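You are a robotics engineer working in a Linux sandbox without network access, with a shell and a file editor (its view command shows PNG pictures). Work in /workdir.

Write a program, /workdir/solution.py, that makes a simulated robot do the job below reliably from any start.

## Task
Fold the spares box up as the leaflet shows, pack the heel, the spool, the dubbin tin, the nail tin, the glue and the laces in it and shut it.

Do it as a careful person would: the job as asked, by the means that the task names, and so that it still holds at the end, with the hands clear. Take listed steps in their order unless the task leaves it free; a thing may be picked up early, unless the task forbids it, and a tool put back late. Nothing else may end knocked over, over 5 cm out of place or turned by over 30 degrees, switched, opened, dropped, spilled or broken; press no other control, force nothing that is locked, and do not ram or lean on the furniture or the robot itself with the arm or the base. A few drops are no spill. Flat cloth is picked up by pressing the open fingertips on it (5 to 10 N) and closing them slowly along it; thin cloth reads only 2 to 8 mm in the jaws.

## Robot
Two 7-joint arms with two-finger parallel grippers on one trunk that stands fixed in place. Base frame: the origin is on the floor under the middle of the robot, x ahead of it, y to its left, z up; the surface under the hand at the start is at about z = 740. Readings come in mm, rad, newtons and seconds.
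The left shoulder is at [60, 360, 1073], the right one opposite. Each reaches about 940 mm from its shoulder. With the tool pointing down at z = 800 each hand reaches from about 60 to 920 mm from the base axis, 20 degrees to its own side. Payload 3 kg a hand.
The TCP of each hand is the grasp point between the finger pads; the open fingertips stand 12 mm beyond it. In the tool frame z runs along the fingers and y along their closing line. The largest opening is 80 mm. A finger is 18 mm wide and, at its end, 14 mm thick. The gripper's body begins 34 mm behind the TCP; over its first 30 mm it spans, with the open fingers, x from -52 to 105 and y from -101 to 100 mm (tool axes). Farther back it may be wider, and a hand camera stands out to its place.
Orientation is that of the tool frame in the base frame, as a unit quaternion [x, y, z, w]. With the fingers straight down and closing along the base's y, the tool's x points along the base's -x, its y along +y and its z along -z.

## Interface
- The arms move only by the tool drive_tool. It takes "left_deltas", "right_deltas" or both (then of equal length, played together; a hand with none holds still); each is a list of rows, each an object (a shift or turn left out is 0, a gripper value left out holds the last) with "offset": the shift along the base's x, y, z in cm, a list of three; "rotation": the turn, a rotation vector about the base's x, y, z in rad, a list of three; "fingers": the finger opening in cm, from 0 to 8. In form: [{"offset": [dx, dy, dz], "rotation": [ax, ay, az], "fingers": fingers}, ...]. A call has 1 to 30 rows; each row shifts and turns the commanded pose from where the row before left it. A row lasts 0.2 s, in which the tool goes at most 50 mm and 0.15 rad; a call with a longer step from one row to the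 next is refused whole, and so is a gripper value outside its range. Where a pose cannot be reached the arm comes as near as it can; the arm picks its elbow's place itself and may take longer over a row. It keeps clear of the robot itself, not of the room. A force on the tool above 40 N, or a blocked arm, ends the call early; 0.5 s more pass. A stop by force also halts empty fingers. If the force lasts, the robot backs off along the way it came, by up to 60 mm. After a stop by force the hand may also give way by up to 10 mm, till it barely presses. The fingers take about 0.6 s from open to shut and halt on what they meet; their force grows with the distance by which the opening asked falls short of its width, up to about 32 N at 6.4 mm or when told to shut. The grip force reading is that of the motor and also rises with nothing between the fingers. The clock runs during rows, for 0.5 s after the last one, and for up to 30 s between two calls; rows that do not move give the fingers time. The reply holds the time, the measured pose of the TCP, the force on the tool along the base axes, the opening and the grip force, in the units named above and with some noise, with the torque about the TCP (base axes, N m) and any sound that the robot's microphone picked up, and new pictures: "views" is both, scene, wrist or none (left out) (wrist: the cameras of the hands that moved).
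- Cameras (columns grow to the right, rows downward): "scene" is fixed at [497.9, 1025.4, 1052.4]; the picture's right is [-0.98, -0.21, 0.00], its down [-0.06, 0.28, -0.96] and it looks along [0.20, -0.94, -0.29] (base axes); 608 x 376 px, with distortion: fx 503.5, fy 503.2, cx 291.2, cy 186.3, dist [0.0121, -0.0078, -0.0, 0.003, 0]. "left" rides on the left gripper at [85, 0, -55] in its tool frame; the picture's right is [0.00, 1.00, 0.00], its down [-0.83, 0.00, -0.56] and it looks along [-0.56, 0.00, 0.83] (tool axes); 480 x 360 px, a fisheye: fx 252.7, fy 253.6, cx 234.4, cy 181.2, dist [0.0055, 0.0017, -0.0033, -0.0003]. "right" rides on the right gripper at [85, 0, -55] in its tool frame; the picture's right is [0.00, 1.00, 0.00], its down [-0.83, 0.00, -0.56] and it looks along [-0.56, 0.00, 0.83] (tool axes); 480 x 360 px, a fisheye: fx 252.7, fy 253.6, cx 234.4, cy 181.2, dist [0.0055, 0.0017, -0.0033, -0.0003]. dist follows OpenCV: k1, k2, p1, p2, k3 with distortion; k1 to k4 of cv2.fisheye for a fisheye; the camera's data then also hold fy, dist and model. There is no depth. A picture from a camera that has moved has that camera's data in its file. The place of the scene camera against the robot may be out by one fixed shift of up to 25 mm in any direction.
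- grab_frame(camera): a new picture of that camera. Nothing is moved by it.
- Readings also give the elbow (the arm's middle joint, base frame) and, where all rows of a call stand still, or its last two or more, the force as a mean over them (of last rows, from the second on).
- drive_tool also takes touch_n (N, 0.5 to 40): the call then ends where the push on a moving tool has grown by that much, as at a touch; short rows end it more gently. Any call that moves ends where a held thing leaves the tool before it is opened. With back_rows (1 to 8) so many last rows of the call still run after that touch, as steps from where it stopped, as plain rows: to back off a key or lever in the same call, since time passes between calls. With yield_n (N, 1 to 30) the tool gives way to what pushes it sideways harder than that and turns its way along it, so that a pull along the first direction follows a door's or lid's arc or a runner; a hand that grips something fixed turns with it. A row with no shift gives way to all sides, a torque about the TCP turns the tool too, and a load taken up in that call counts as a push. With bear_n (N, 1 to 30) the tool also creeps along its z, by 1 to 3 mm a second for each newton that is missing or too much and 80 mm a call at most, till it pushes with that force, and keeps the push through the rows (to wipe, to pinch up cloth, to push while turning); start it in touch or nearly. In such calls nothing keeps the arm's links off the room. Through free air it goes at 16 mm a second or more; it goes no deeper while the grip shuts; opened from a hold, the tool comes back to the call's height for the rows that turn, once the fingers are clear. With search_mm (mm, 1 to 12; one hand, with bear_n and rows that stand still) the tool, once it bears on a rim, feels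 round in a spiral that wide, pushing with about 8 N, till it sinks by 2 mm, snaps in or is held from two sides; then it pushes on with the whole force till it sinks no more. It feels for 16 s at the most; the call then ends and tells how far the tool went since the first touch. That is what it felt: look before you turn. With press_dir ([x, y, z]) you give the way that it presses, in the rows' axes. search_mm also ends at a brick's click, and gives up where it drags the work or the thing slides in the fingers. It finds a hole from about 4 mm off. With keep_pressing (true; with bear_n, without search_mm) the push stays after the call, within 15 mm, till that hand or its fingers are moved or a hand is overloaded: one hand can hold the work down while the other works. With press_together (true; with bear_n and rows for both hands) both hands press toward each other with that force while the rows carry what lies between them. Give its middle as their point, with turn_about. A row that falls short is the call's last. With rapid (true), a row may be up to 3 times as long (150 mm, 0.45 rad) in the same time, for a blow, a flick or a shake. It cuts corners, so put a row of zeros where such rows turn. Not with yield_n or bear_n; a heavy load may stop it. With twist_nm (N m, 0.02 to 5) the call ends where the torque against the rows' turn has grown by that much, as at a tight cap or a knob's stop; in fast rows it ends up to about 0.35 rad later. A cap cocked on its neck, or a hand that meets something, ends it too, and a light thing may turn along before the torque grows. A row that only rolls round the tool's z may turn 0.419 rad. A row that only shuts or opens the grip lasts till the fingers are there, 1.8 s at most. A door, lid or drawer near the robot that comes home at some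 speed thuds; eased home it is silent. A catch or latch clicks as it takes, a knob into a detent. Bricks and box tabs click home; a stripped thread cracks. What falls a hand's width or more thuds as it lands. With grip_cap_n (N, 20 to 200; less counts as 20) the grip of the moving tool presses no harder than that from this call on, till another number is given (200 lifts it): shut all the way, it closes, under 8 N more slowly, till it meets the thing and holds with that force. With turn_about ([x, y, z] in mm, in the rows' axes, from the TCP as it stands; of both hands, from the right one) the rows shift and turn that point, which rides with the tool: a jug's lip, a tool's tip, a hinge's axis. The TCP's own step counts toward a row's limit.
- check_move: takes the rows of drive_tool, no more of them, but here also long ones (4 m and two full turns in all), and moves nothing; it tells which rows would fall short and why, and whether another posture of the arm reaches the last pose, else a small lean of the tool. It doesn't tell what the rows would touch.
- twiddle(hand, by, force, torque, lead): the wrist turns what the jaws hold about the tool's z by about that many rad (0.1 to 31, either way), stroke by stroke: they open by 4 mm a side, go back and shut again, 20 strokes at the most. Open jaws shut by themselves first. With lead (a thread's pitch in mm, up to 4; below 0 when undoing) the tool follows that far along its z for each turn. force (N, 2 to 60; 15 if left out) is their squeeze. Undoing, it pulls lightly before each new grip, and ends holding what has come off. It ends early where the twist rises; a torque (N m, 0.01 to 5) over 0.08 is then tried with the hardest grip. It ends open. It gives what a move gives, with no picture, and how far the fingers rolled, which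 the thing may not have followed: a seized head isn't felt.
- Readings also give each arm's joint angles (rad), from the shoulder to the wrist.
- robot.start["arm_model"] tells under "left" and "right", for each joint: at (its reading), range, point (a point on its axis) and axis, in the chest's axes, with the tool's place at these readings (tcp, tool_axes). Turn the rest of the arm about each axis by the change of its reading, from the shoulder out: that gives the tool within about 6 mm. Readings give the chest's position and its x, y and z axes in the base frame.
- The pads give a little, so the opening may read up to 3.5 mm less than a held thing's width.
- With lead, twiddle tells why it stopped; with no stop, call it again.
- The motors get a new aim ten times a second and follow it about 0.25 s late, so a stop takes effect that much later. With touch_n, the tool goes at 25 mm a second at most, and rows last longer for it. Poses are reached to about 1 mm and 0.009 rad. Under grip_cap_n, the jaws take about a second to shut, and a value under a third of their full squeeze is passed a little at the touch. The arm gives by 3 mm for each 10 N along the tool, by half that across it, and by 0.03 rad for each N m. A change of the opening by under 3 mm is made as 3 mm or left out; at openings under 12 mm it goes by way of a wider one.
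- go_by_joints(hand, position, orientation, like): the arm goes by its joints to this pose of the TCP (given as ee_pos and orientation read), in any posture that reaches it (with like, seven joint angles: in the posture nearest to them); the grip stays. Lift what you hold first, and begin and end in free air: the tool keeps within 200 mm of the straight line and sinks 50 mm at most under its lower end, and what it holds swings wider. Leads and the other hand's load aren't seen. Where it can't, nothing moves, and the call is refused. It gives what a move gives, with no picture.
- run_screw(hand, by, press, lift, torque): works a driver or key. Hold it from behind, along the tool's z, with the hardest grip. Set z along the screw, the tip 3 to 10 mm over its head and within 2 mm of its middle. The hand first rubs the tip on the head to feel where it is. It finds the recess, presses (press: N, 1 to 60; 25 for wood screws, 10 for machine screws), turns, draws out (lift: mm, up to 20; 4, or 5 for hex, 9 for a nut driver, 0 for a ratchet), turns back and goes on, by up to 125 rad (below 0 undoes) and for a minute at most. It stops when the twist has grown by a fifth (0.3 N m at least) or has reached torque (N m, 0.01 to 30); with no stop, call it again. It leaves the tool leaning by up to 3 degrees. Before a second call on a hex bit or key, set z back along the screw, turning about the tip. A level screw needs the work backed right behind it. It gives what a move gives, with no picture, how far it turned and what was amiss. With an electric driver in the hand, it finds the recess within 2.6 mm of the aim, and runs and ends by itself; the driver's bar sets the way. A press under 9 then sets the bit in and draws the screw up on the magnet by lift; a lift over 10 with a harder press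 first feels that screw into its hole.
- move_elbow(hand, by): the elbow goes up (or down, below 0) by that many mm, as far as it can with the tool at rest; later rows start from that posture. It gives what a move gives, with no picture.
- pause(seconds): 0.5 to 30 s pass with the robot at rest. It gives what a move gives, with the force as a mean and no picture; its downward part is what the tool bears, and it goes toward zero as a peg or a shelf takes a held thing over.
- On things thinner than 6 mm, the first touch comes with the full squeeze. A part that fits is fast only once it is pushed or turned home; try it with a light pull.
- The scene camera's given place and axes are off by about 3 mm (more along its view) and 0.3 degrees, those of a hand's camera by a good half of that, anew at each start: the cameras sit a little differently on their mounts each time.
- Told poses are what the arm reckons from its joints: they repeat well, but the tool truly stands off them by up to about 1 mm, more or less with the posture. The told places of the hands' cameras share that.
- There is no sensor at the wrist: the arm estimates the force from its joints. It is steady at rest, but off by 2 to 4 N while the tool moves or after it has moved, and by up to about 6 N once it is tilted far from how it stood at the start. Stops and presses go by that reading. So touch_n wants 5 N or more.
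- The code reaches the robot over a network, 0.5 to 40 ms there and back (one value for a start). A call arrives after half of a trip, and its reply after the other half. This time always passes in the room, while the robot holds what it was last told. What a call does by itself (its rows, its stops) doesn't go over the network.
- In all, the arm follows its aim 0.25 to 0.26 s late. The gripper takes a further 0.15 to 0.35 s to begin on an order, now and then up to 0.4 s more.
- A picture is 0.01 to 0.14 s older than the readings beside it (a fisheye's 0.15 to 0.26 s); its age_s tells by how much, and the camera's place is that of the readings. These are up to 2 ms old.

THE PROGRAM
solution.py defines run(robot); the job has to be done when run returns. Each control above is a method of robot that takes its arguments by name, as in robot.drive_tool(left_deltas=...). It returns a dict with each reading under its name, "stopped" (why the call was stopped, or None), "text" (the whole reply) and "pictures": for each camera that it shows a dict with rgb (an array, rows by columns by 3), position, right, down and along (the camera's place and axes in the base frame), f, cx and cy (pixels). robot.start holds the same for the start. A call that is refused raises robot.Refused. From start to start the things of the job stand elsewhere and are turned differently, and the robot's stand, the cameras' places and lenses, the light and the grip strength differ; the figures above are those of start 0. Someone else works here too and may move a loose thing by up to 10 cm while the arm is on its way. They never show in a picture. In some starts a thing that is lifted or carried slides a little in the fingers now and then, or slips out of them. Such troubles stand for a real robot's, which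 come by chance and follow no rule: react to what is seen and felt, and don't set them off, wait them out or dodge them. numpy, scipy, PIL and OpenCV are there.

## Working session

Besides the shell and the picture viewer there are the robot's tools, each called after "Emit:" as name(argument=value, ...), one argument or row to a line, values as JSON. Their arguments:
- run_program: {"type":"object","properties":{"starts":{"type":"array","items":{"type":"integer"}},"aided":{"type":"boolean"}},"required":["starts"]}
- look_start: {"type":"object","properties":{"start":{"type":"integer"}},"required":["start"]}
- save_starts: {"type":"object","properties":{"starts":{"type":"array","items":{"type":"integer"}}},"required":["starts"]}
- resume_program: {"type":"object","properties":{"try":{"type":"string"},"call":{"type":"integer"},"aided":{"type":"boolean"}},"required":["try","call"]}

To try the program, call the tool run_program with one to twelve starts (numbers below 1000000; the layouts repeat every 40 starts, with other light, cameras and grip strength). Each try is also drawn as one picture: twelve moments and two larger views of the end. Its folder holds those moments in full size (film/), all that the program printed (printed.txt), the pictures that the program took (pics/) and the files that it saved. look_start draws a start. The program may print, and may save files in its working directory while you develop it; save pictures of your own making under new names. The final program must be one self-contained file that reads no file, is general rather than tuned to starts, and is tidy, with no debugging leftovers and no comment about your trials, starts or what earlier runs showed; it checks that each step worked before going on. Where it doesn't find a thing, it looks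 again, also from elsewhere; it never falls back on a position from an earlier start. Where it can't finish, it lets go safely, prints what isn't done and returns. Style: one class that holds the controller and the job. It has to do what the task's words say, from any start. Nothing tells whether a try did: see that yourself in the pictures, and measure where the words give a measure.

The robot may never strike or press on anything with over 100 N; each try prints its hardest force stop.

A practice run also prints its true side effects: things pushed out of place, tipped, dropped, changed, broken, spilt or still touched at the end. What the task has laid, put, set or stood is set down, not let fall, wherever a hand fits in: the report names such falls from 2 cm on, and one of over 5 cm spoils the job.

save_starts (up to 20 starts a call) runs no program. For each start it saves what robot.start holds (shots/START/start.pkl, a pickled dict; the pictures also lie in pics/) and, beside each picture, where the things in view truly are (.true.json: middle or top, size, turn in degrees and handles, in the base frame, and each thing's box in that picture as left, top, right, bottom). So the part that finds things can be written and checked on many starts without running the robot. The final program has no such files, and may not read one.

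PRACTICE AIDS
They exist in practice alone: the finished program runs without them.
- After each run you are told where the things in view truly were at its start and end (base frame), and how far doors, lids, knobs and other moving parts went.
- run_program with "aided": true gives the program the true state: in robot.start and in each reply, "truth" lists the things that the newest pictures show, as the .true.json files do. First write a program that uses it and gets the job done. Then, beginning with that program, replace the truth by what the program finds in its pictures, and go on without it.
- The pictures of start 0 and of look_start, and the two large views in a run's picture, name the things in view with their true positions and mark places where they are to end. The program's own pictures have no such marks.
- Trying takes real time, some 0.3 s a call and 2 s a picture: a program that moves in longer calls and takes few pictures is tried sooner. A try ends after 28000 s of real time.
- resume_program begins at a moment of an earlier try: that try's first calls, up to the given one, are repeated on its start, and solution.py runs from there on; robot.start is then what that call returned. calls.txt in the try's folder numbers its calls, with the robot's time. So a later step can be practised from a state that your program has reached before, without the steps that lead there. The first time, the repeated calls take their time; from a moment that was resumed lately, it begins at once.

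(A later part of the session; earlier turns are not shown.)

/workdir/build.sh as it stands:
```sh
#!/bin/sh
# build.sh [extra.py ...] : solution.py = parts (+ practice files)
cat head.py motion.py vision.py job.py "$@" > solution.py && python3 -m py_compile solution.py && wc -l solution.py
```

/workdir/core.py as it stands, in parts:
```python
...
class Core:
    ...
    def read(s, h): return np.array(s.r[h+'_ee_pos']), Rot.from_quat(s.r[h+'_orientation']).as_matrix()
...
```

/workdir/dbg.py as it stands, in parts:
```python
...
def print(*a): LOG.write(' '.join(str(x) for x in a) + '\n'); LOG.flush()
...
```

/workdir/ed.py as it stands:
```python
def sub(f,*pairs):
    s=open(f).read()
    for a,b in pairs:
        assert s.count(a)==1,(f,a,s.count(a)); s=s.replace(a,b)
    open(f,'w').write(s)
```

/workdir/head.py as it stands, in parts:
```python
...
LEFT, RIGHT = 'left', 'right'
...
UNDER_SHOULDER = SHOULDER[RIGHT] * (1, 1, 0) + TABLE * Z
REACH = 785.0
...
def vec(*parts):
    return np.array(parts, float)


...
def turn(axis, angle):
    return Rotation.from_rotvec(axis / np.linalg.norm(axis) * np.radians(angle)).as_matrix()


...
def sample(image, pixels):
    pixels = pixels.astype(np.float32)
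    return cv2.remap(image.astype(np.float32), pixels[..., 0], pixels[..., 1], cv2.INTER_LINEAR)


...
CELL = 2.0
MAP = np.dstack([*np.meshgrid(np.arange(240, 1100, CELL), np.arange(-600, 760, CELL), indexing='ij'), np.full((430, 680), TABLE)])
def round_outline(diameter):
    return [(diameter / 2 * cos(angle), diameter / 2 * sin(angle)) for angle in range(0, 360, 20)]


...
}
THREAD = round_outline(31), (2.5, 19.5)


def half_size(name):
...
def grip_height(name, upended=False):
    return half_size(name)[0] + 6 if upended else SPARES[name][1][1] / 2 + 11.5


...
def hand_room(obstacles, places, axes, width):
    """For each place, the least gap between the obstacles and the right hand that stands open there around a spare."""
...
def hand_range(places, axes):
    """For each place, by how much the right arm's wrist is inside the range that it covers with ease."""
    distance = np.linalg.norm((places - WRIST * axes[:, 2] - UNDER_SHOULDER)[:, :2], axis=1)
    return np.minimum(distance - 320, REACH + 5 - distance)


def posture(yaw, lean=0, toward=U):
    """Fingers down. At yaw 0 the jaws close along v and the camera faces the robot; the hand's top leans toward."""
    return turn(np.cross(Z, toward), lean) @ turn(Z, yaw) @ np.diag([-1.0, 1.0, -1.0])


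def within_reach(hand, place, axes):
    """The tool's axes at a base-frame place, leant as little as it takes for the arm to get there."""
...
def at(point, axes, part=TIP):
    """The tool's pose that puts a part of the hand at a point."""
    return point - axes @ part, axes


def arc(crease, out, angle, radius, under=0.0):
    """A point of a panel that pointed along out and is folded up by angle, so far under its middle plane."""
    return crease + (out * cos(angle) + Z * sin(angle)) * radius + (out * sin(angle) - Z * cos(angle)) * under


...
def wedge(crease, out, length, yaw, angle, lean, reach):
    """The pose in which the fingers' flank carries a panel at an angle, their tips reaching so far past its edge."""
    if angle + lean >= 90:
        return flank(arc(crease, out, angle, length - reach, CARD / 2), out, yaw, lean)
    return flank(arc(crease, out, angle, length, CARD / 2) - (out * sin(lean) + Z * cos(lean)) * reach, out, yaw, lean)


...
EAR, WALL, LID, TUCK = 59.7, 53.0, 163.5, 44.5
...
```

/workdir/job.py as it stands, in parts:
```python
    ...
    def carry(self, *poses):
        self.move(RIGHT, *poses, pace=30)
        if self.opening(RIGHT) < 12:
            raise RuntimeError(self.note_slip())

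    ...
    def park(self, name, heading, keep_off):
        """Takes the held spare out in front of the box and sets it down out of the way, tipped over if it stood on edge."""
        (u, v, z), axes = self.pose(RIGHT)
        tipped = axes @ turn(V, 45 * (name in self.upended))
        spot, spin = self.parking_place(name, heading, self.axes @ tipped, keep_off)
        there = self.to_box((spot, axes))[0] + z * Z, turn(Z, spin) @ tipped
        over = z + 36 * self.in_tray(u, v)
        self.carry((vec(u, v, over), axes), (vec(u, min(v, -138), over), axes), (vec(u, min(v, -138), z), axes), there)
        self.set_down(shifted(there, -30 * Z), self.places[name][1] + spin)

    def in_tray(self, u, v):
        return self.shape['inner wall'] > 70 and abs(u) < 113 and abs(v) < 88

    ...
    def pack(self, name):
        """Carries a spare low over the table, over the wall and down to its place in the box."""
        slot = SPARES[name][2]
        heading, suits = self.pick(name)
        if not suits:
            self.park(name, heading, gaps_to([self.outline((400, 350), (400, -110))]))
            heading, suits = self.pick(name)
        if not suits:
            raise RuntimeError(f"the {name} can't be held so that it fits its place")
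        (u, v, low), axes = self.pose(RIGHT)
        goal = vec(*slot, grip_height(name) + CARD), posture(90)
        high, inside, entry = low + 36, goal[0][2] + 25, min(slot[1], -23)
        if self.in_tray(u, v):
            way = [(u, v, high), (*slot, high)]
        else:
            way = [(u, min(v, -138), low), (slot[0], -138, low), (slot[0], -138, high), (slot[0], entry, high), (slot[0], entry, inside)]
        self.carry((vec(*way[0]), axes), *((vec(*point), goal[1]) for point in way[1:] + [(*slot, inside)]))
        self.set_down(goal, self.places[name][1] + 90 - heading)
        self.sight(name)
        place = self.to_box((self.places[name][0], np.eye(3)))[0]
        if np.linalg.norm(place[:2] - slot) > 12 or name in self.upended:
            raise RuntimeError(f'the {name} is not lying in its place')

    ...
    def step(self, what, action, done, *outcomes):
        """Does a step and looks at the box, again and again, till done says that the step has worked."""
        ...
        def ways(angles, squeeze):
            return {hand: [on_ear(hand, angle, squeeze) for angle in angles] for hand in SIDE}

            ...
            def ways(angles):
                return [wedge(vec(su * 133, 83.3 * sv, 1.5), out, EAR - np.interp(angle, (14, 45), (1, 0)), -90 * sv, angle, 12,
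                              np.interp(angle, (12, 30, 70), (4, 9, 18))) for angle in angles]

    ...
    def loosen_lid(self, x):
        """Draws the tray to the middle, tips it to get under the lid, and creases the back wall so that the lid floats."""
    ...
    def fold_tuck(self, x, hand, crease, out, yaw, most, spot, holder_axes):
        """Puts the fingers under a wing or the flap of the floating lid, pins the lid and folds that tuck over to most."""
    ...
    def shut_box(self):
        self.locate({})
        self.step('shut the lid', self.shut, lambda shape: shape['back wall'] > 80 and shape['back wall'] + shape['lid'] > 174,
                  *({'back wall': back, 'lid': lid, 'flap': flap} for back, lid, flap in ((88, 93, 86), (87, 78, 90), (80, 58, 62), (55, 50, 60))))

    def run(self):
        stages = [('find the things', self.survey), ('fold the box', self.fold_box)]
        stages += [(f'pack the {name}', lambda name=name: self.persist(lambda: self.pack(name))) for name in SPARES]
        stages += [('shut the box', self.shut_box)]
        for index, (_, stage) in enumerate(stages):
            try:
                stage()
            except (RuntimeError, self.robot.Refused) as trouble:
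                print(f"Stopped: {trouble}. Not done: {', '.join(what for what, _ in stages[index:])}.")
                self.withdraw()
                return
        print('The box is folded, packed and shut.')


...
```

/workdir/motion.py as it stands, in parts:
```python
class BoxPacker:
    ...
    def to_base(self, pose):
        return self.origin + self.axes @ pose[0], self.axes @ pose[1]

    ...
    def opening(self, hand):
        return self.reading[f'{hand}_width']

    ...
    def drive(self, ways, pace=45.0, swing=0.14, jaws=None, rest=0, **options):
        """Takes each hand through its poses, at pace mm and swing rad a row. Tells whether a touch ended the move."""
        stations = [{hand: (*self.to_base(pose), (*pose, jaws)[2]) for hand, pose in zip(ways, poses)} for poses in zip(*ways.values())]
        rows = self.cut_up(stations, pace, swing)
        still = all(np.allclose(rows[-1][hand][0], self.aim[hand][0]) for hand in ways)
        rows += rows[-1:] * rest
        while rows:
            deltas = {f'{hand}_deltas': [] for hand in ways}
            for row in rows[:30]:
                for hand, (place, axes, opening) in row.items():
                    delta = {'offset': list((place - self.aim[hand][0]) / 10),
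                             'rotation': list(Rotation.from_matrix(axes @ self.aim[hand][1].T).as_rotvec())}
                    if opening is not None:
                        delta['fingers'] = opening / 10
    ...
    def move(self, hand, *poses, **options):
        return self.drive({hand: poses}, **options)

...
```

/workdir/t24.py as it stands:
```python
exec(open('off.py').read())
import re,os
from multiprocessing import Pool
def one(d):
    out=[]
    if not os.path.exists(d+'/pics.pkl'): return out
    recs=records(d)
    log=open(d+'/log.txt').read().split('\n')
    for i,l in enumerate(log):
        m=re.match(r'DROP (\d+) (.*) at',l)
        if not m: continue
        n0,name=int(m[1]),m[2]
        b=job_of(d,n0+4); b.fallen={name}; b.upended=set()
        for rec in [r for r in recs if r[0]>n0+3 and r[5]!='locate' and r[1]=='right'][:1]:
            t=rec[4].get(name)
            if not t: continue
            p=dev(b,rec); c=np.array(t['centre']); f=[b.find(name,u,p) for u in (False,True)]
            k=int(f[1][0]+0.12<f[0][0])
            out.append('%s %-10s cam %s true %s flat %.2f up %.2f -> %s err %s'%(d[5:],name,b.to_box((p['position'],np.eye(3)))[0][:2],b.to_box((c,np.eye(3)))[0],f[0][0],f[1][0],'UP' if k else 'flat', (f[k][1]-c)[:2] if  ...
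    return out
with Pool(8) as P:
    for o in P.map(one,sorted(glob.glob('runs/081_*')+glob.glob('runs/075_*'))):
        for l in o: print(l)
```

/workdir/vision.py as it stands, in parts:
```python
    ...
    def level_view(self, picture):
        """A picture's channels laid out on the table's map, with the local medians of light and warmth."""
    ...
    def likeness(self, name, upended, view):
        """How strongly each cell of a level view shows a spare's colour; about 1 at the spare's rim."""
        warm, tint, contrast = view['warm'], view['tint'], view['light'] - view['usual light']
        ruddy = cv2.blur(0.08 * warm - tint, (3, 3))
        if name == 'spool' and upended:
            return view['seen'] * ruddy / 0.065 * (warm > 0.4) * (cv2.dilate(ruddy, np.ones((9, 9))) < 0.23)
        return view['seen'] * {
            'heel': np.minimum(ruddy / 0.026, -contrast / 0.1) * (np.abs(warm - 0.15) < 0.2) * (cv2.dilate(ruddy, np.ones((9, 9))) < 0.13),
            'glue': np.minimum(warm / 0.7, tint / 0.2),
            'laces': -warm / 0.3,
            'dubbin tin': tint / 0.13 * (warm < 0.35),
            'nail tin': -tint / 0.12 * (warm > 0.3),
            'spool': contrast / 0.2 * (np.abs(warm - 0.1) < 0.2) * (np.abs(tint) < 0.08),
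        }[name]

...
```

```bash
cd /workdir && for f in head.py motion.py vision.py job.py; do awk -v f=$f 'length>135{print f":"NR":"length": "$0}' $f; done | cut -c1-200
```

```text
motion.py:49:140:             legs = {hand: (place - last[hand][0], Rotation.from_matrix(within_reach(hand, place, axes) @ last[hand][1].T).as_rotvec(), jaws)
motion.py:60:136:         stations = [{hand: (*self.to_base(pose), (*pose, jaws)[2]) for hand, pose in zip(ways, poses)} for poses in zip(*ways.values())]
motion.py:129:148:             way = [(begin, start_axes, None), (corners[0], start_axes), (sum(corners) / 2, halfway), (corners[1], axes), (end, axes), (place, axes)]
vision.py:88:138:             values[:count] -= np.linalg.solve(weighted @ slope + np.diag(firmness), weighted @ miss + firmness * (values - first)[:count])
vision.py:204:138:         self.leaflet = (middle[:2] + np.array([(0, 215), (0, -215), (300, -215), (300, 215)]) @ turn(Z, yaw)[:2, :2].T).astype(np.float32)
vision.py:222:139:             'heel': np.minimum(ruddy / 0.026, -contrast / 0.1) * (np.abs(warm - 0.15) < 0.2) * (cv2.dilate(ruddy, np.ones((9, 9))) < 0.13),
vision.py:238:140:         valid = sample(self.level_view(picture)['seen'], (np.dstack(np.indices((120, 120))) + corner[::-1] - MAP[0, 0, 1::-1]) / CELL) > 0.5
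job.py:31:143:                 pose = place + aside * along + grip_height(name, upended) * Z, posture(heading, min(lean, 40), along * np.sign(along @ inward))
job.py:88:140:         spots = MAP[::2, ::2][((ground > 15) & (MAP[..., 1] < -100) & (np.linalg.norm(MAP - UNDER_SHOULDER, axis=2) < REACH - 5))[::2, ::2]]
job.py:94:147:                                       hand_room(obstacles, grips, tool, self.opening(RIGHT) - 4), hand_room(obstacles, grips, posture(yaw), width),
job.py:162:137:             way = [(u, min(v, -138), low), (slot[0], -138, low), (slot[0], -138, high), (slot[0], entry, high), (slot[0], entry, inside)]
job.py:288:151:             return wedge(vec(su * 111.5, su * 45, 1.5), out, 52.7, 0, angle, np.interp(angle, (40, 90), (18, 10)), np.interp(angle, (18, 60), (8, 12)))
job.py:324:156:             return at(arc(vec(110.5, 86, 1.5), U, angle, 50.5, -38.5) + up * Z, turn(U, -8) @ posture(-90, np.clip(92 - angle, 0, 22), U), vec(-3, 72, -34))
job.py:351:141:         closing = np.vstack([np.linspace((-38.5, 42.5, 51, 3), (-44, 34, 45, 0), 3), np.linspace((-47, 32, 42, -1), (-59, 27, 28.5, -3), 5)])
job.py:420:170:             return [wedge(crease, out, TUCK, yaw, angle, np.interp(angle, (40, 100), (25, 15)), np.interp(angle, (25, 70, 95, 150), (12, 12, 9, 12))) for angle in angles]
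job.py:457:158:             way = [(11, 0, 40, 12), (30, 2, 40, 12), (45, 5, 40, 14), (60, 8, 35, 20), (75, 10, 30, 24), (90, 18, 30, 24), (90, 30, 30, 24), (90, 42, 30, 24)]
job.py:475:154:         way = ((gape, 40), (gape, 55), (gape, 70), (gape, 85), (min(gape, 24), 100), (min(gape, 20), most), (16, most), (14, most - 2, 23), (11, 107, 16))
job.py:521:148:         self.step('loosen the lid', lambda: self.loosen_lid(near), lambda shape: shape['back wall'] + shape['lid'] > 8, {'back wall': 15, 'lid': 0})
job.py:525:137:             self.step(f'fold the {name}', lambda: self.fold_tuck(*tuck), lambda shape: shape[name] > rests - 10, {name: rests, 'lid': 0})
job.py:532:147:                   *({'back wall': back, 'lid': lid, 'flap': flap} for back, lid, flap in ((88, 93, 86), (87, 78, 90), (80, 58, 62), (55, 50, 60))))
```

```bash
cd /workdir && cp solution.py /tmp/sol_before.py && python3 - <<'E'
from ed import sub
sub('motion.py',
("""            legs = {hand: (place - last[hand][0], Rotation.from_matrix(within_reach(hand, place, axes) @ last[hand][1].T).as_rotvec(), jaws)
""","""            legs = {hand: (place - last[hand][0],
                           Rotation.from_matrix(within_reach(hand, place, axes) @ last[hand][1].T).as_rotvec(), jaws)
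"""),
("""        stations = [{hand: (*self.to_base(pose), (*pose, jaws)[2]) for hand, pose in zip(ways, poses)} for poses in zip(*ways.values())]
""","""        stations = [{hand: (*self.to_base(pose), (*pose, jaws)[2]) for hand, pose in zip(ways, poses)}
                    for poses in zip(*ways.values())]
"""),
("""            way = [(begin, start_axes, None), (corners[0], start_axes), (sum(corners) / 2, halfway), (corners[1], axes), (end, axes), (place, axes)]
            ways[hand] = way
""","""            ways[hand] = [(begin, start_axes, None), (corners[0], start_axes), (sum(corners) / 2, halfway),
                          (corners[1], axes), (end, axes), (place, axes)]
"""),
("""        \"\"\"Takes each hand through its poses, at pace mm and swing rad a row. Tells whether a touch ended the move.\"\"\"
""","""        \"\"\"Takes each hand through its poses, at pace mm and swing rad a row. Tells whether a touch ended the move.

        A pose is a place and axes in the box's frame, and may add an opening of its own.
        \"\"\"
"""))
sub('vision.py',
("""            values[:count] -= np.linalg.solve(weighted @ slope + np.diag(firmness), weighted @ miss + firmness * (values - first)[:count])
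""","""            values[:count] -= np.linalg.solve(weighted @ slope + np.diag(firmness),
                                              weighted @ miss + firmness * (values - first)[:count])
"""),
("""        self.leaflet = (middle[:2] + np.array([(0, 215), (0, -215), (300, -215), (300, 215)]) @ turn(Z, yaw)[:2, :2].T).astype(np.float32)
""","""        ground = np.array([(0, 215), (0, -215), (300, -215), (300, 215)])
        self.leaflet = (middle[:2] + ground @ turn(Z, yaw)[:2, :2].T).astype(np.float32)
"""),
("""        if name == 'spool' and upended:
            return view['seen'] * ruddy / 0.065 * (warm > 0.4) * (cv2.dilate(ruddy, np.ones((9, 9))) < 0.23)
""","""        ruddiest = cv2.dilate(ruddy, np.ones((9, 9)))
        if name == 'spool' and upended:
            return view['seen'] * ruddy / 0.065 * (warm > 0.4) * (ruddiest < 0.23)
"""),
("(np.abs(warm - 0.15) < 0.2) * (cv2.dilate(ruddy, np.ones((9, 9))) < 0.13),","(np.abs(warm - 0.15) < 0.2) * (ruddiest < 0.13),"),
("""        valid = sample(self.level_view(picture)['seen'], (np.dstack(np.indices((120, 120))) + corner[::-1] - MAP[0, 0, 1::-1]) / CELL) > 0.5
""","""        window = (np.dstack(np.indices(patch.shape)) + corner[::-1] - MAP[0, 0, 1::-1]) / CELL
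        valid = sample(self.level_view(picture)['seen'], window) > 0.5
"""))
sub('job.py',
("""                pose = place + aside * along + grip_height(name, upended) * Z, posture(heading, min(lean, 40), along * np.sign(along @ inward))
""","""                pose = (place + aside * along + grip_height(name, upended) * Z,
                        posture(heading, min(lean, 40), along * np.sign(along @ inward)))
"""),
("""        spots = MAP[::2, ::2][((ground > 15) & (MAP[..., 1] < -100) & (np.linalg.norm(MAP - UNDER_SHOULDER, axis=2) < REACH - 5))[::2, ::2]]
""","""        free = (ground > 15) & (MAP[..., 1] < -100) & (np.linalg.norm(MAP - UNDER_SHOULDER, axis=2) < REACH - 5)
        spots = MAP[::2, ::2][free[::2, ::2]]
"""),
("""                                      hand_room(obstacles, grips, tool, self.opening(RIGHT) - 4), hand_room(obstacles, grips, posture(yaw), width),
                                      hand_range(grips, tool)])
""","""                                      hand_room(obstacles, grips, tool, self.opening(RIGHT) - 4),
                                      hand_room(obstacles, grips, posture(yaw), width), hand_range(grips, tool)])
"""),
("""            way = [(u, min(v, -138), low), (slot[0], -138, low), (slot[0], -138, high), (slot[0], entry, high), (slot[0], entry, inside)]
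""","""            way = [(u, min(v, BEFORE_TRAY), low), (slot[0], BEFORE_TRAY, low), (slot[0], BEFORE_TRAY, high),
                   (slot[0], entry, high), (slot[0], entry, inside)]
"""),
("""        over = z + 36 * self.in_tray(u, v)
        self.carry((vec(u, v, over), axes), (vec(u, min(v, -138), over), axes), (vec(u, min(v, -138), z), axes), there)
""","""        over, out = z + OVER_WALL * self.in_tray(u, v), min(v, BEFORE_TRAY)
        self.carry((vec(u, v, over), axes), (vec(u, out, over), axes), (vec(u, out, z), axes), there)
"""),
("high, inside, entry = low + 36,","high, inside, entry = low + OVER_WALL,"),
("""            return wedge(vec(su * 111.5, su * 45, 1.5), out, 52.7, 0, angle, np.interp(angle, (40, 90), (18, 10)), np.interp(angle, (18, 60), (8, 12)))
""","""            return wedge(vec(su * 111.5, su * 45, 1.5), out, 52.7, 0, angle,
                         np.interp(angle, (40, 90), (18, 10)), np.interp(angle, (18, 60), (8, 12)))
"""),
("""            return at(arc(vec(110.5, 86, 1.5), U, angle, 50.5, -38.5) + up * Z, turn(U, -8) @ posture(-90, np.clip(92 - angle, 0, 22), U), vec(-3, 72, -34))
""","""            axes = turn(U, -8) @ posture(-90, np.clip(92 - angle, 0, 22), U)
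            return at(arc(vec(110.5, 86, 1.5), U, angle, 50.5, -38.5) + up * Z, axes, vec(-3, 72, -34))
"""),
("""        closing = np.vstack([np.linspace((-38.5, 42.5, 51, 3), (-44, 34, 45, 0), 3), np.linspace((-47, 32, 42, -1), (-59, 27, 28.5, -3), 5)])
""","""        closing = np.vstack([np.linspace((-38.5, 42.5, 51, 3), (-44, 34, 45, 0), 3),
                             np.linspace((-47, 32, 42, -1), (-59, 27, 28.5, -3), 5)])
"""),
("""            return [wedge(crease, out, TUCK, yaw, angle, np.interp(angle, (40, 100), (25, 15)), np.interp(angle, (25, 70, 95, 150), (12, 12, 9, 12))) for angle in angles]
""","""            return [wedge(crease, out, TUCK, yaw, angle, np.interp(angle, (40, 100), (25, 15)),
                          np.interp(angle, (25, 70, 95, 150), (12, 12, 9, 12))) for angle in angles]
"""),
("""            way = [(11, 0, 40, 12), (30, 2, 40, 12), (45, 5, 40, 14), (60, 8, 35, 20), (75, 10, 30, 24), (90, 18, 30, 24), (90, 30, 30, 24), (90, 42, 30, 24)]
""","""            way = [(11, 0, 40, 12), (30, 2, 40, 12), (45, 5, 40, 14), (60, 8, 35, 20),
                   (75, 10, 30, 24), (90, 18, 30, 24), (90, 30, 30, 24), (90, 42, 30, 24)]
"""),
("""        way = ((gape, 40), (gape, 55), (gape, 70), (gape, 85), (min(gape, 24), 100), (min(gape, 20), most), (16, most), (14, most - 2, 23), (11, 107, 16))
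""","""        way = ((gape, 40), (gape, 55), (gape, 70), (gape, 85), (min(gape, 24), 100), (min(gape, 20), most),
               (16, most), (14, most - 2, 23), (11, 107, 16))
"""),
("""        self.step('loosen the lid', lambda: self.loosen_lid(near), lambda shape: shape['back wall'] + shape['lid'] > 8, {'back wall': 15, 'lid': 0})
""","""        self.step('loosen the lid', lambda: self.loosen_lid(near),
                  lambda shape: shape['back wall'] + shape['lid'] > 8, {'back wall': 15, 'lid': 0})
"""),
("""            self.step(f'fold the {name}', lambda: self.fold_tuck(*tuck), lambda shape: shape[name] > rests - 10, {name: rests, 'lid': 0})
""","""            self.step(f'fold the {name}', lambda: self.fold_tuck(*tuck),
                      lambda shape: shape[name] > rests - 10, {name: rests, 'lid': 0})
"""),
("""        self.step('shut the lid', self.shut, lambda shape: shape['back wall'] > 80 and shape['back wall'] + shape['lid'] > 174,
                  *({'back wall': back, 'lid': lid, 'flap': flap} for back, lid, flap in ((88, 93, 86), (87, 78, 90), (80, 58, 62), (55, 50, 60))))
""","""        outcomes = [{'back wall': back, 'lid': lid, 'flap': flap}
                    for back, lid, flap in ((88, 93, 86), (87, 78, 90), (80, 58, 62), (55, 50, 60))]
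        self.step('shut the lid', self.shut,
                  lambda shape: shape['back wall'] > 80 and shape['back wall'] + shape['lid'] > 174, *outcomes)
"""),
("except (RuntimeError, self.robot.Refused) as trouble:","except (RuntimeError, ValueError, cv2.error, self.robot.Refused) as trouble:"))
sub('head.py',
("""THREAD = round_outline(31), (2.5, 19.5)
""","""THREAD = round_outline(31), (2.5, 19.5)
BEFORE_TRAY, OVER_WALL = -138.0, 36.0
"""))
E
./build.sh; diff <(python3 -c "import ast;print(ast.unparse(ast.parse(open('/tmp/sol_before.py').read())))") <(python3 -c "import ast;print(ast.unparse(ast.parse(open('solution.py').read())))") | grep '^>' | cut -c1-110; python3 t24.py | grep -c UP
```

```text
1380 solution.py
> BEFORE_TRAY, OVER_WALL = (-138.0, 36.0)
>         """Takes each hand through its poses, at pace mm and swing rad a row. Tells whether a touch ended th
> 
>         A pose is a place and axes in the box's frame, and may add an opening of its own.
>         """
>             ways[hand] = [(begin, start_axes, None), (corners[0], start_axes), (sum(corners) / 2, halfway), 
>         ground = np.array([(0, 215), (0, -215), (300, -215), (300, 215)])
>         self.leaflet = (middle[:2] + ground @ turn(Z, yaw)[:2, :2].T).astype(np.float32)
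>         ruddiest = cv2.dilate(ruddy, np.ones((9, 9)))
>             return view['seen'] * ruddy / 0.065 * (warm > 0.4) * (ruddiest < 0.23)
>         return view['seen'] * {'heel': np.minimum(ruddy / 0.026, -contrast / 0.1) * (np.abs(warm - 0.15) < 0
>         window = (np.dstack(np.indices(patch.shape)) + corner[::-1] - MAP[0, 0, 1::-1]) / CELL
>         valid = sample(self.level_view(picture)['seen'], window) > 0.5
>         free = (ground > 15) & (MAP[..., 1] < -100) & (np.linalg.norm(MAP - UNDER_SHOULDER, axis=2) < REACH 
>         spots = MAP[::2, ::2][free[::2, ::2]]
>         over, out = (z + OVER_WALL * self.in_tray(u, v), min(v, BEFORE_TRAY))
>         self.carry((vec(u, v, over), axes), (vec(u, out, over), axes), (vec(u, out, z), axes), there)
>         high, inside, entry = (low + OVER_WALL, goal[0][2] + 25, min(slot[1], -23))
>             way = [(u, min(v, BEFORE_TRAY), low), (slot[0], BEFORE_TRAY, low), (slot[0], BEFORE_TRAY, high),
>             axes = turn(U, -8) @ posture(-90, np.clip(92 - angle, 0, 22), U)
>             return at(arc(vec(110.5, 86, 1.5), U, angle, 50.5, -38.5) + up * Z, axes, vec(-3, 72, -34))
>         outcomes = [{'back wall': back, 'lid': lid, 'flap': flap} for back, lid, flap in ((88, 93, 86), (87,
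>         self.step('shut the lid', self.shut, lambda shape: shape['back wall'] > 80 and shape['back wall'] + 
>             except (RuntimeError, ValueError, cv2.error, self.robot.Refused) as trouble:
10
```

```bash
cd /workdir && ./build.sh && md5sum solution.py
```

```text
1380 solution.py
5b4fc48b8bb3c99270688851e297c72a  solution.py
```

Emit:
run_program(
  starts=[220,221,222,223,224,225,226,227,228,229,230,231],
)

```text
start 220: the program ran to its end; ended at 898 s after 445 calls; force stops 0; side effects: none; picture: runs/084_start220/film.png
truly, at the start (base frame, mm): spares box middle [645.0, 107.0, 741.0], turned -8.0 degrees; heel middle [835.0, -292.0, 748.0], turned 89.0 degrees; spares box inside top [645.0, 109.0, 743.0], turned -8.0 degrees; spool middle [630.0, -179.0, 751.0], turned 96.0 degrees; dubbin tin middle [699.0, -207.0, 748.0], turned -157.0 degrees; nail tin middle [899.0, -375.0, 748.0], turned 111.0 degrees; glue middle [671.0, -334.0, 749.0], turned -151.0 degrees; laces middle [574.0, -321.0, 749.0], turned 61.0 degrees; spares box left front ear middle [492.0, 16.0, 741.0], turned to -0.0 degrees (shut 90.0, open 0.0); spares box left side middle [508.0, 128.0, 741.0], turned to 0.0 degrees (shut 90.0, open 0.0); spares box left back ear middle [525.0, 239.0, 741.0], turned to 0.0 degrees (shut 90.0, open 0.0); spares box front wall middle [628.0, -5.0, 741.0], turned to -0.0 degrees (shut 90.0, open 0.0); spares box wall top middle [624.0, -34.0, 741.0], turned to -0.0 degrees (shut 90.0, open 0.0); spares box inner wall middle [620.0, -63.0, 741.0], turned to -0.0 degrees (shut 90.0, open 0.0); spares box back wall middle [661.0, 220.0, 741.0], turned to -0.0 degrees (shut 90.0, open 0.0); cream jar middle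 [572.0, -647.0, 763.0], turned -90.0 degrees
truly, at the end (base frame, mm): spares box middle [631.0, 1.0, 741.0], turned 0.0 degrees; spares box wall top middle [631.0, -82.0, 795.0], turned to 85.7 degrees (shut 90.0, open 0.0); spares box front wall middle [631.0, -86.0, 768.0], turned to 89.5 degrees (shut 90.0, open 0.0); spares box inner wall middle [631.0, -79.0, 769.0], turned to 93.6 degrees (shut 90.0, open 0.0); spares box lid middle [631.0, 8.0, 792.0], turned to 94.2 degrees (shut 90.0, open 0.0); spares box left side middle [519.0, 2.0, 768.0], turned to 89.6 degrees (shut 90.0, open 0.0); spares box right side middle [743.0, 1.0, 768.0], turned to 89.6 degrees (shut 90.0, open 0.0); spares box back wall middle [631.0, 89.0, 768.0], turned to 87.8 degrees (shut 90.0, open 0.0)
truly, parts that move: spares box left front ear turns from 90 (shut) to 0 (open) degrees: -0 at the start, -0.1 to 163 on the way, 89.6 at the end; spares box left side turns from 90 (shut) to 0 (open) degrees: 0 at the start, -1.3 to 91.5 on the way, 89.6 at the end; spares box left back ear turns from 90 (shut) to 0 (open) degrees: 0 at the start, 0 to 165.8 on the way, 89.7 at the end; spares box front wall turns from 90 (shut) to 0 (open) degrees: -0 at the start, -0 to 90.5 on the way, 89.5 at the end; spares box wall top turns from 90 (shut) to 0 (open) degrees: -0 at the start, -0 to 98.5 on the way, 85.7 at the end; spares box inner wall turns from 90 (shut) to 0 (open) degrees: -0 at the start, -0 to 110 on the way, 93.6 at the end; spares box back wall turns from 90 (shut) to 0 (open) degrees: -0 at the start, -0.5 to 90.6 on the way, 87.8 at the end; spares box left lid wing turns from 90 (shut) to 0 (open) degrees: 0 at the start, 0 to 162.9 on the way, 93.4 at the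 end
The box is folded, packed and shut.

start 221: the program ran to its end; ended at 878 s after 438 calls; force stops 0; side effects: none; picture: runs/084_start221/film.png
truly, at the start (base frame, mm): spares box middle [633.0, 287.0, 742.0], turned -7.0 degrees; heel middle [773.0, 31.0, 748.0], turned -108.0 degrees; spares box inside top [633.0, 289.0, 743.0], turned -7.0 degrees; spool middle [495.0, 35.0, 751.0], turned 155.0 degrees; dubbin tin middle [855.0, -142.0, 748.0], turned 141.0 degrees; nail tin middle [698.0, -182.0, 748.0], turned 94.0 degrees; glue middle [544.0, -66.0, 749.0], turned -44.0 degrees; laces middle [641.0, -57.0, 749.0], turned 114.0 degrees; spares box front wall middle [619.0, 175.0, 742.0], turned to 0.0 degrees (shut 90.0, open 0.0); spares box left side middle [495.0, 304.0, 742.0], turned to -0.0 degrees (shut 90.0, open 0.0); spares box back wall middle [646.0, 400.0, 742.0], turned to -0.1 degrees (shut 90.0, open 0.0); spares box wall top middle [616.0, 145.0, 742.0], turned to -0.0 degrees (shut 90.0, open 0.0); spares box right side middle [770.0, 271.0, 742.0], turned to -0.0 degrees (shut 90.0, open 0.0); spares box left front ear middle [482.0, 192.0, 742.0], turned to 0.0 degrees (shut 90.0, open 0.0); spares box inner wall middle [612.0, 116.0, 742.0], turned to 0.0 degrees (shut 90.0, open 0.0); spares box left back ear middle [509.0, 416.0, 742.0], turned to -0.0 degrees (shut 90.0, open 0.0)
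truly, at the end (base frame, mm): spares box middle [583.0, -1.0, 741.0], turned 0.0 degrees; spares box wall top middle [583.0, -85.0, 795.0], turned to 86.2 degrees (shut 90.0, open 0.0); spares box front wall middle [583.0, -88.0, 768.0], turned to 89.5 degrees (shut 90.0, open 0.0); spares box inner wall middle [583.0, -81.0, 769.0], turned to 93.0 degrees (shut 90.0, open 0.0); spares box lid middle [583.0, 6.0, 792.0], turned to 94.2 degrees (shut 90.0, open 0.0); spares box left lid wing middle [478.0, 3.0, 771.0], turned to 94.0 degrees (shut 90.0, open 0.0); spares box left side middle [471.0, -1.0, 768.0], turned to 89.6 degrees (shut 90.0, open 0.0); spares box right side middle [695.0, -1.0, 768.0], turned to 89.6 degrees (shut 90.0, open 0.0); spares box back wall middle [583.0, 86.0, 768.0], turned to 87.8 degrees (shut 90.0, open 0.0); suede eraser middle [612.0, -532.0, 757.0], turned -90.0 degrees; cream jar middle [522.0, -547.0, 763.0], turned -90.0 degrees
truly, parts that move: spares box front wall turns from 90 (shut) to 0 (open) degrees: 0 at the start, 0 to 90.5 on the way, 89.5 at the end; spares box left side turns from 90 (shut) to 0 (open) degrees: -0 at the start, -0.6 to 91.7 on the way, 89.6 at the end; spares box back wall turns from 90 (shut) to 0 (open) degrees: -0.1 at the start, -1.1 to 90.6 on the way, 87.8 at the end; spares box wall top turns from 90 (shut) to 0 (open) degrees: -0 at the start, -0 to 98.4 on the way, 86.2 at the end; spares box right side turns from 90 (shut) to 0 (open) degrees: -0 at the start, -0 to 92 on the way, 89.6 at the end; spares box left front ear turns from 90 (shut) to 0 (open) degrees: 0 at the start, -0.2 to 165.6 on the way, 89.6 at the end; spares box inner wall turns from 90 (shut) to 0 (open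) degrees: 0 at the start, 0 to 106.9 on the way, 93 at the end; spares box left back ear turns from 90 (shut) to 0 (open) degrees: -0 at the start, -0 to 163.9 on the way, 89.7 at the end
The box is folded, packed and shut.

start 222: the program ran to its end; ended at 857 s after 424 calls; force stops 1, the hardest at 40 N; side effects: none; picture: runs/084_start222/film.png
truly, at the start (base frame, mm): spares box middle [475.0, 246.0, 742.0], turned 11.0 degrees; heel middle [649.0, -127.0, 748.0], turned -51.0 degrees; spares box inside top [475.0, 248.0, 743.0], turned 11.0 degrees; spool middle [513.0, -196.0, 751.0], turned 104.0 degrees; dubbin tin middle [330.0, -14.0, 748.0], turned 26.0 degrees; nail tin middle [371.0, -203.0, 748.0], turned -28.0 degrees; glue middle [527.0, -20.0, 749.0], turned 174.0 degrees; laces middle [678.0, -233.0, 749.0], turned -173.0 degrees; spares box front wall middle [497.0, 135.0, 742.0], turned to 0.0 degrees (shut 90.0, open 0.0); spares box wall top middle [502.0, 106.0, 742.0], turned to -0.0 degrees (shut 90.0, open 0.0); spares box right side middle [611.0, 273.0, 742.0], turned to -0.0 degrees (shut 90.0, open 0.0); spares box back wall middle [454.0, 358.0, 742.0], turned to -0.1 degrees (shut 90.0, open 0.0); spares box inner wall middle [508.0, 77.0, 742.0], turned to 0.0 degrees (shut 90.0, open 0.0); spares box right front ear middle [632.0, 162.0, 742.0], turned to 0.0 degrees (shut 90.0, open 0.0); spares box left side middle [339.0, 220.0, 742.0], turned to -0.0 degrees (shut 90.0, open 0.0); spares box left front ear middle [361.0, 110.0, 742.0], turned to 0.0 degrees (shut 90.0, open 0.0)
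truly, at the end (base frame, mm): spares box wall top middle [411.0, -83.0, 795.0], turned to 84.8 degrees (shut 90.0, open 0.0); spares box front wall middle [411.0, -86.0, 768.0], turned to 89.5 degrees (shut 90.0, open 0.0); spares box inner wall middle [411.0, -79.0, 769.0], turned to 94.4 degrees (shut 90.0, open 0.0); spares box lid middle [410.0, 8.0, 792.0], turned to 94.2 degrees (shut 90.0, open 0.0); spares box right side middle [522.0, 2.0, 768.0], turned to 89.6 degrees (shut 90.0, open 0.0); spares box back wall middle [409.0, 89.0, 768.0], turned to 87.8 degrees (shut 90.0, open 0.0); spares box left side middle [298.0, 0.0, 768.0], turned to 89.6 degrees (shut 90.0, open 0.0); leaflet middle [778.0, 244.0, 873.0], turned -88.0 degrees; suede eraser middle [412.0, -532.0, 757.0], turned -90.0 degrees; cream jar middle [322.0, -547.0, 763.0], turned -90.0 degrees
truly, parts that move: spares box front wall turns from 90 (shut) to 0 (open) degrees: 0 at the start, -0.1 to 90.5 on the way, 89.5 at the end; spares box wall top turns from 90 (shut) to 0 (open) degrees: -0 at the start, -0 to 98.5 on the way, 84.8 at the end; spares box right side turns from 90 (shut) to 0 (open) degrees: -0 at the start, -0.1 to 92 on the way, 89.6 at the end; spares box back wall turns from 90 (shut) to 0 (open) degrees: -0.1 at the start, -0.9 to 90.6 on the way, 87.8 at the end; spares box inner wall turns from 90 (shut) to 0 (open) degrees: 0 at the start, 0 to 111.3 on the way, 94.4 at the end; spares box right front ear turns from 90 (shut) to 0 (open) degrees: 0 at the start, 0 to 166.4 on the way, 89.6 at the end; spares box left side turns from 90 (shut) to 0 (open) degrees: -0 at the start, -0.1 to 92 on the way, 89.6 at the end; spares box left front ear turns from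 90 (shut) to 0 (open) degrees: 0 at the start, -0.1 to 165 on the way, 89.6 at the end
While trying to raise the front wall: stopped in row 3 (left hand): the force on the tool passed its limit at 40 N (the readings are from after the stop); the commanded pose is now the measured one
The box is folded, packed and shut.

start 223: the program ran to its end; ended at 957 s after 487 calls; force stops 0; side effects: none; picture: runs/084_start223/film.png
truly, at the start (base frame, mm): spares box middle [653.0, 227.0, 741.0], turned -13.0 degrees; heel middle [831.0, 53.0, 748.0], turned -44.0 degrees; spares box inside top [654.0, 228.0, 743.0], turned -13.0 degrees; spool middle [687.0, -47.0, 751.0], turned 152.0 degrees; dubbin tin middle [567.0, -162.0, 748.0], turned -65.0 degrees; nail tin middle [870.0, -120.0, 748.0], turned 149.0 degrees; glue middle [595.0, 29.0, 751.0], turned -162.0 degrees; laces middle [693.0, -106.0, 749.0], turned 175.0 degrees; spares box left side middle [519.0, 258.0, 741.0], turned to 0.0 degrees (shut 90.0, open 0.0); spares box left front ear middle [493.0, 148.0, 741.0], turned to -0.0 degrees (shut 90.0, open 0.0); spares box left back ear middle [544.0, 368.0, 741.0], turned to 0.0 degrees (shut 90.0, open 0.0); spares box front wall middle [628.0, 116.0, 741.0], turned to -0.0 degrees (shut 90.0, open 0.0); spares box back wall middle [679.0, 337.0, 741.0], turned to -0.0 degrees (shut 90.0, open 0.0); spares box wall top middle [621.0, 87.0, 741.0], turned to -0.0 degrees (shut 90.0, open 0.0); spares box inner wall middle [614.0, 59.0, 741.0], turned to -0.0 degrees (shut 90.0, open 0.0); spares box left lid wing middle [579.0, 475.0, 741.0], turned to 0.0 degrees (shut 90.0, open 0.0)
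truly, at the end (base frame, mm): spares box middle [584.0, 4.0, 741.0], turned 0.0 degrees; spares box wall top middle [584.0, -79.0, 795.0], turned to 88.9 degrees (shut 90.0, open 0.0); spares box front wall middle [584.0, -83.0, 768.0], turned to 89.5 degrees (shut 90.0, open 0.0); spares box inner wall middle [584.0, -76.0, 769.0], turned to 90.3 degrees (shut 90.0, open 0.0); spares box lid middle [584.0, 11.0, 791.0], turned to 94.3 degrees (shut 90.0, open 0.0); spares box right side middle [696.0, 4.0, 768.0], turned to 89.6 degrees (shut 90.0, open 0.0); spares box left side middle [472.0, 4.0, 768.0], turned to 89.6 degrees (shut 90.0, open 0.0); suede eraser middle [612.0, -432.0, 757.0], turned -90.0 degrees; spares box back wall middle [584.0, 92.0, 768.0], turned to 87.8 degrees (shut 90.0, open 0.0); cream jar middle [522.0, -447.0, 763.0], turned -90.0 degrees; welt brush middle [522.0, -552.0, 759.0], turned -90.0 degrees; leaflet middle [989.0, 276.0, 873.0], turned -87.0 degrees
truly, parts that move: spares box left side turns from 90 (shut) to 0 (open) degrees: 0 at the start, -0.7 to 92 on the way, 89.6 at the end; spares box left front ear turns from 90 (shut) to 0 (open) degrees: -0 at the start, -0.1 to 165 on the way, 89.6 at the end; spares box left back ear turns from 90 (shut) to 0 (open) degrees: 0 at the start, 0 to 163.5 on the way, 89.6 at the end; spares box front wall turns from 90 (shut) to 0 (open) degrees: -0 at the start, -0 to 90.5 on the way, 89.5 at the end; spares box back wall turns from 90 (shut) to 0 (open) degrees: -0 at the start, -0.5 to 90.6 on the way, 87.8 at the end; spares box wall top turns from 90 (shut) to 0 (open) degrees: -0 at the start, -0 to 97.7 on the way, 88.9 at the end; spares box inner wall turns from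 90 (shut) to 0 (open) degrees: -0 at the start, -0 to 110.7 on the way, 90.3 at the end; spares box left lid wing turns from 90 (shut) to 0 (open) degrees: 0 at the start, 0 to 165.2 on the way, 95.5 at the end
The box is folded, packed and shut.

start 224: the program ran to its end; ended at 907 s after 460 calls; force stops 0; side effects: none; picture: runs/084_start224/film.png
truly, at the start (base frame, mm): spares box middle [652.0, 199.0, 741.0], turned -18.0 degrees; heel middle [858.0, -163.0, 748.0], turned 153.0 degrees; spares box inside top [652.0, 201.0, 743.0], turned -18.0 degrees; spool middle [729.0, -206.0, 751.0], turned 115.0 degrees; dubbin tin middle [604.0, -74.0, 748.0], turned 36.0 degrees; nail tin middle [854.0, -249.0, 748.0], turned -6.0 degrees; glue middle [710.0, -101.0, 749.0], turned -85.0 degrees; laces middle [820.0, 14.0, 749.0], turned -32.0 degrees; spares box left side middle [521.0, 242.0, 741.0], turned to 0.0 degrees (shut 90.0, open 0.0); spares box left front ear middle [486.0, 135.0, 741.0], turned to -0.0 degrees (shut 90.0, open 0.0); spares box front wall middle [616.0, 92.0, 741.0], turned to -0.0 degrees (shut 90.0, open 0.0); spares box left back ear middle [556.0, 349.0, 741.0], turned to 0.0 degrees (shut 90.0, open 0.0); spares box wall top middle [607.0, 63.0, 741.0], turned to -0.0 degrees (shut 90.0, open 0.0); spares box inner wall middle [598.0, 35.0, 741.0], turned to -0.0 degrees (shut 90.0, open 0.0); spares box back wall middle [687.0, 307.0, 741.0], turned to -0.0 degrees (shut 90.0, open 0.0); cream jar middle [572.0, -547.0, 763.0], turned -90.0 degrees
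truly, at the end (base frame, mm): spares box wall top middle [634.0, -79.0, 795.0], turned to 84.5 degrees (shut 90.0, open 0.0); spares box front wall middle [634.0, -83.0, 768.0], turned to 89.5 degrees (shut 90.0, open 0.0); spares box inner wall middle [633.0, -75.0, 769.0], turned to 94.7 degrees (shut 90.0, open 0.0); spares box lid middle [633.0, 11.0, 792.0], turned to 94.1 degrees (shut 90.0, open 0.0); spares box left lid wing middle [527.0, 8.0, 771.0], turned to 93.9 degrees (shut 90.0, open 0.0); spares box left side middle [521.0, 4.0, 768.0], turned to 89.6 degrees (shut 90.0, open 0.0); spares box right side middle [745.0, 5.0, 768.0], turned to 89.6 degrees (shut 90.0, open 0.0); spares box back wall middle [633.0, 92.0, 768.0], turned to 87.8 degrees (shut 90.0, open 0.0); suede eraser middle [662.0, -532.0, 757.0], turned -90.0 degrees; cream jar middle [572.0, -547.0, 763.0], turned -90.0 degrees
truly, parts that move: spares box left side turns from 90 (shut) to 0 (open) degrees: 0 at the start, -1.3 to 91.7 on the way, 89.6 at the end; spares box left front ear turns from 90 (shut) to 0 (open) degrees: -0 at the start, -0.2 to 164.7 on the way, 89.6 at the end; spares box front wall turns from 90 (shut) to 0 (open) degrees: -0 at the start, -0 to 90.5 on the way, 89.5 at the end; spares box left back ear turns from 90 (shut) to 0 (open) degrees: 0 at the start, 0 to 157.6 on the way, 89.8 at the end; spares box wall top turns from 90 (shut) to 0 (open) degrees: -0 at the start, -0 to 98.3 on the way, 84.5 at the end; spares box inner wall turns from 90 (shut) to 0 (open) degrees: -0 at the start, -0 to 111.1 on the way, 94.7 at the end; spares box back wall turns from 90 (shut) to 0 (open) degrees: -0 at the start, -0.6 to 90.5 on the way, 87.8 at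 the end; spares box left lid wing turns from 90 (shut) to 0 (open) degrees: 0 at the start, 0 to 164.1 on the way, 93.9 at the end
While trying to fold the back ears: stopped in row 9 (right hand): the arm was blocked (hand on something outside); the commanded pose is now the measured one
The box is folded, packed and shut.

start 225: the program ran to its end; ended at 813 s after 413 calls; force stops 0; side effects: none; picture: runs/084_start225/film.png
truly, at the start (base frame, mm): spares box middle [547.0, 175.0, 741.0], turned 4.0 degrees; heel middle [661.0, -84.0, 748.0], turned -75.0 degrees; spares box inside top [547.0, 176.0, 743.0], turned 4.0 degrees; spool middle [450.0, -274.0, 751.0], turned -110.0 degrees; dubbin tin middle [614.0, -225.0, 748.0], turned 166.0 degrees; nail tin middle [803.0, -208.0, 748.0], turned -138.0 degrees; glue middle [492.0, -135.0, 749.0], turned 87.0 degrees; laces middle [698.0, -216.0, 749.0], turned -7.0 degrees; suede eraser middle [562.0, -532.0, 757.0], turned -90.0 degrees; cream jar middle [472.0, -547.0, 763.0], turned -90.0 degrees; spares box left side middle [409.0, 164.0, 741.0], turned to 0.0 degrees (shut 90.0, open 0.0); spares box back wall middle [538.0, 287.0, 741.0], turned to -0.0 degrees (shut 90.0, open 0.0); spares box front wall middle [555.0, 62.0, 741.0], turned to -0.0 degrees (shut 90.0, open 0.0); spares box left back ear middle [401.0, 276.0, 741.0], turned to 0.0 degrees (shut 90.0, open 0.0); spares box left front ear middle [418.0, 52.0, 741.0], turned to -0.0 degrees (shut 90.0, open 0.0); spares box wall top middle [558.0, 32.0, 741.0], turned to -0.0 degrees (shut 90.0, open 0.0)
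truly, at the end (base frame, mm): spares box wall top middle [551.0, -80.0, 795.0], turned to 86.2 degrees (shut 90.0, open 0.0); spares box front wall middle [551.0, -84.0, 768.0], turned to 89.5 degrees (shut 90.0, open 0.0); spares box inner wall middle [551.0, -76.0, 769.0], turned to 93.0 degrees (shut 90.0, open 0.0); spares box lid flap middle [551.0, -72.0, 769.0], turned to 86.4 degrees (shut 90.0, open 0.0); spares box lid middle [551.0, 10.0, 793.0], turned to 93.4 degrees (shut 90.0, open 0.0); spares box left lid wing middle [445.0, 7.0, 772.0], turned to 93.2 degrees (shut 90.0, open 0.0); spares box left side middle [439.0, 3.0, 768.0], turned to 89.4 degrees (shut 90.0, open 0.0); spares box right side middle [662.0, 3.0, 768.0], turned to 89.4 degrees (shut 90.0, open 0.0); spares box back wall middle [551.0, 91.0, 768.0], turned to 87.7 degrees (shut 90.0, open 0.0); suede eraser middle [562.0, -532.0, 757.0], turned -90.0 degrees; cream jar middle [472.0, -547.0, 763.0], turned -90.0 degrees; leaflet middle [904.0, 130.0, 873.0], turned -90.0 degrees
truly, parts that move: spares box left side turns from 90 (shut) to 0 (open) degrees: 0 at the start, -0.1 to 91.8 on the way, 89.4 at the end; spares box back wall turns from 90 (shut) to 0 (open) degrees: -0 at the start, -1.1 to 90.6 on the way, 87.7 at the end; spares box front wall turns from 90 (shut) to 0 (open) degrees: -0 at the start, -0 to 90.5 on the way, 89.5 at the end; spares box left back ear turns from 90 (shut) to 0 (open) degrees: 0 at the start, 0 to 163.1 on the way, 89.7 at the end; spares box left front ear turns from 90 (shut) to 0 (open) degrees: -0 at the start, -0.1 to 166.3 on the way, 89.6 at the end; spares box wall top turns from 90 (shut) to 0 (open) degrees: -0 at the start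, -0.1 to 98.7 on the way, 86.2 at the end; spares box lid turns from 90 (shut) to 0 (open) degrees: 0 at the start, -1.5 to 93.4 on the way, 93.4 at the end; spares box right back ear turns from 90 (shut) to 0 (open) degrees: 0 at the start, 0 to 164.2 on the way, 89.7 at the end
The box is folded, packed and shut.

start 226: the program ran to its end; ended at 346 s after 180 calls; force stops 0; side effects: none; picture: runs/084_start226/film.png
truly, at the start (base frame, mm): spares box middle [590.0, 222.0, 741.0], turned 25.0 degrees; heel middle [816.0, -10.0, 748.0], turned -87.0 degrees; spares box inside top [589.0, 224.0, 743.0], turned 25.0 degrees; spool middle [556.0, -157.0, 751.0], turned 5.0 degrees; dubbin tin middle [577.0, -54.0, 748.0], turned -130.0 degrees; nail tin middle [735.0, -14.0, 748.0], turned -12.0 degrees; glue middle [693.0, -164.0, 749.0], turned 177.0 degrees; laces middle [468.0, -58.0, 749.0], turned -113.0 degrees; spares box right side middle [715.0, 281.0, 741.0], turned to 0.0 degrees (shut 90.0, open 0.0); spares box front wall middle [638.0, 120.0, 741.0], turned to -0.0 degrees (shut 90.0, open 0.0); spares box right front ear middle [763.0, 179.0, 741.0], turned to -0.0 degrees (shut 90.0, open 0.0); spares box back wall middle [542.0, 325.0, 741.0], turned to -0.0 degrees (shut 90.0, open 0.0); suede eraser middle [562.0, -482.0, 757.0], turned -90.0 degrees; spares box wall top middle [651.0, 93.0, 741.0], turned to -0.0 degrees (shut 90.0, open 0.0); spares box right back ear middle [667.0, 383.0, 741.0], turned to 0.0 degrees (shut 90.0, open 0.0); spares box inner wall middle [663.0, 66.0, 741.0], turned to -0.0 degrees (shut 90.0, open 0.0)
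truly, at the end (base frame, mm): spares box middle [562.0, 112.0, 742.0], turned -1.0 degrees; heel middle [816.0, -10.0, 748.0], turned -87.0 degrees; spares box inside top [562.0, 113.0, 743.0], turned -1.0 degrees; spool middle [556.0, -157.0, 751.0], turned 5.0 degrees; dubbin tin middle [777.0, -423.0, 748.0], turned -131.0 degrees; nail tin middle [697.0, -404.0, 748.0], turned -5.0 degrees; glue middle [693.0, -164.0, 749.0], turned 177.0 degrees; laces middle [476.0, -402.0, 749.0], turned 175.0 degrees; spares box inner wall middle [560.0, -61.0, 742.0], turned to -0.0 degrees (shut 90.0, open 0.0); spares box lid middle [565.0, 333.0, 741.0], turned to 0.0 degrees (shut 90.0, open 0.0); spares box wall top middle [561.0, -32.0, 742.0], turned to -0.0 degrees (shut 90.0, open 0.0); spares box front wall middle [561.0, -2.0, 742.0], turned to 0.0 degrees (shut 90.0, open 0.0); spares box lid flap middle [566.0, 436.0, 741.0], turned to 0.0 degrees (shut 90.0, open 0.0); spares box left lid wing middle [437.0, 338.0, 742.0], turned to 0.1 degrees (shut 90.0, open 0.0); spares box back wall middle [563.0, 225.0, 742.0], turned to -0.0 degrees (shut 90.0, open 0.0); spares box right lid wing middle [692.0, 335.0, 742.0], turned to 0.0 degrees (shut 90.0, open 0.0)
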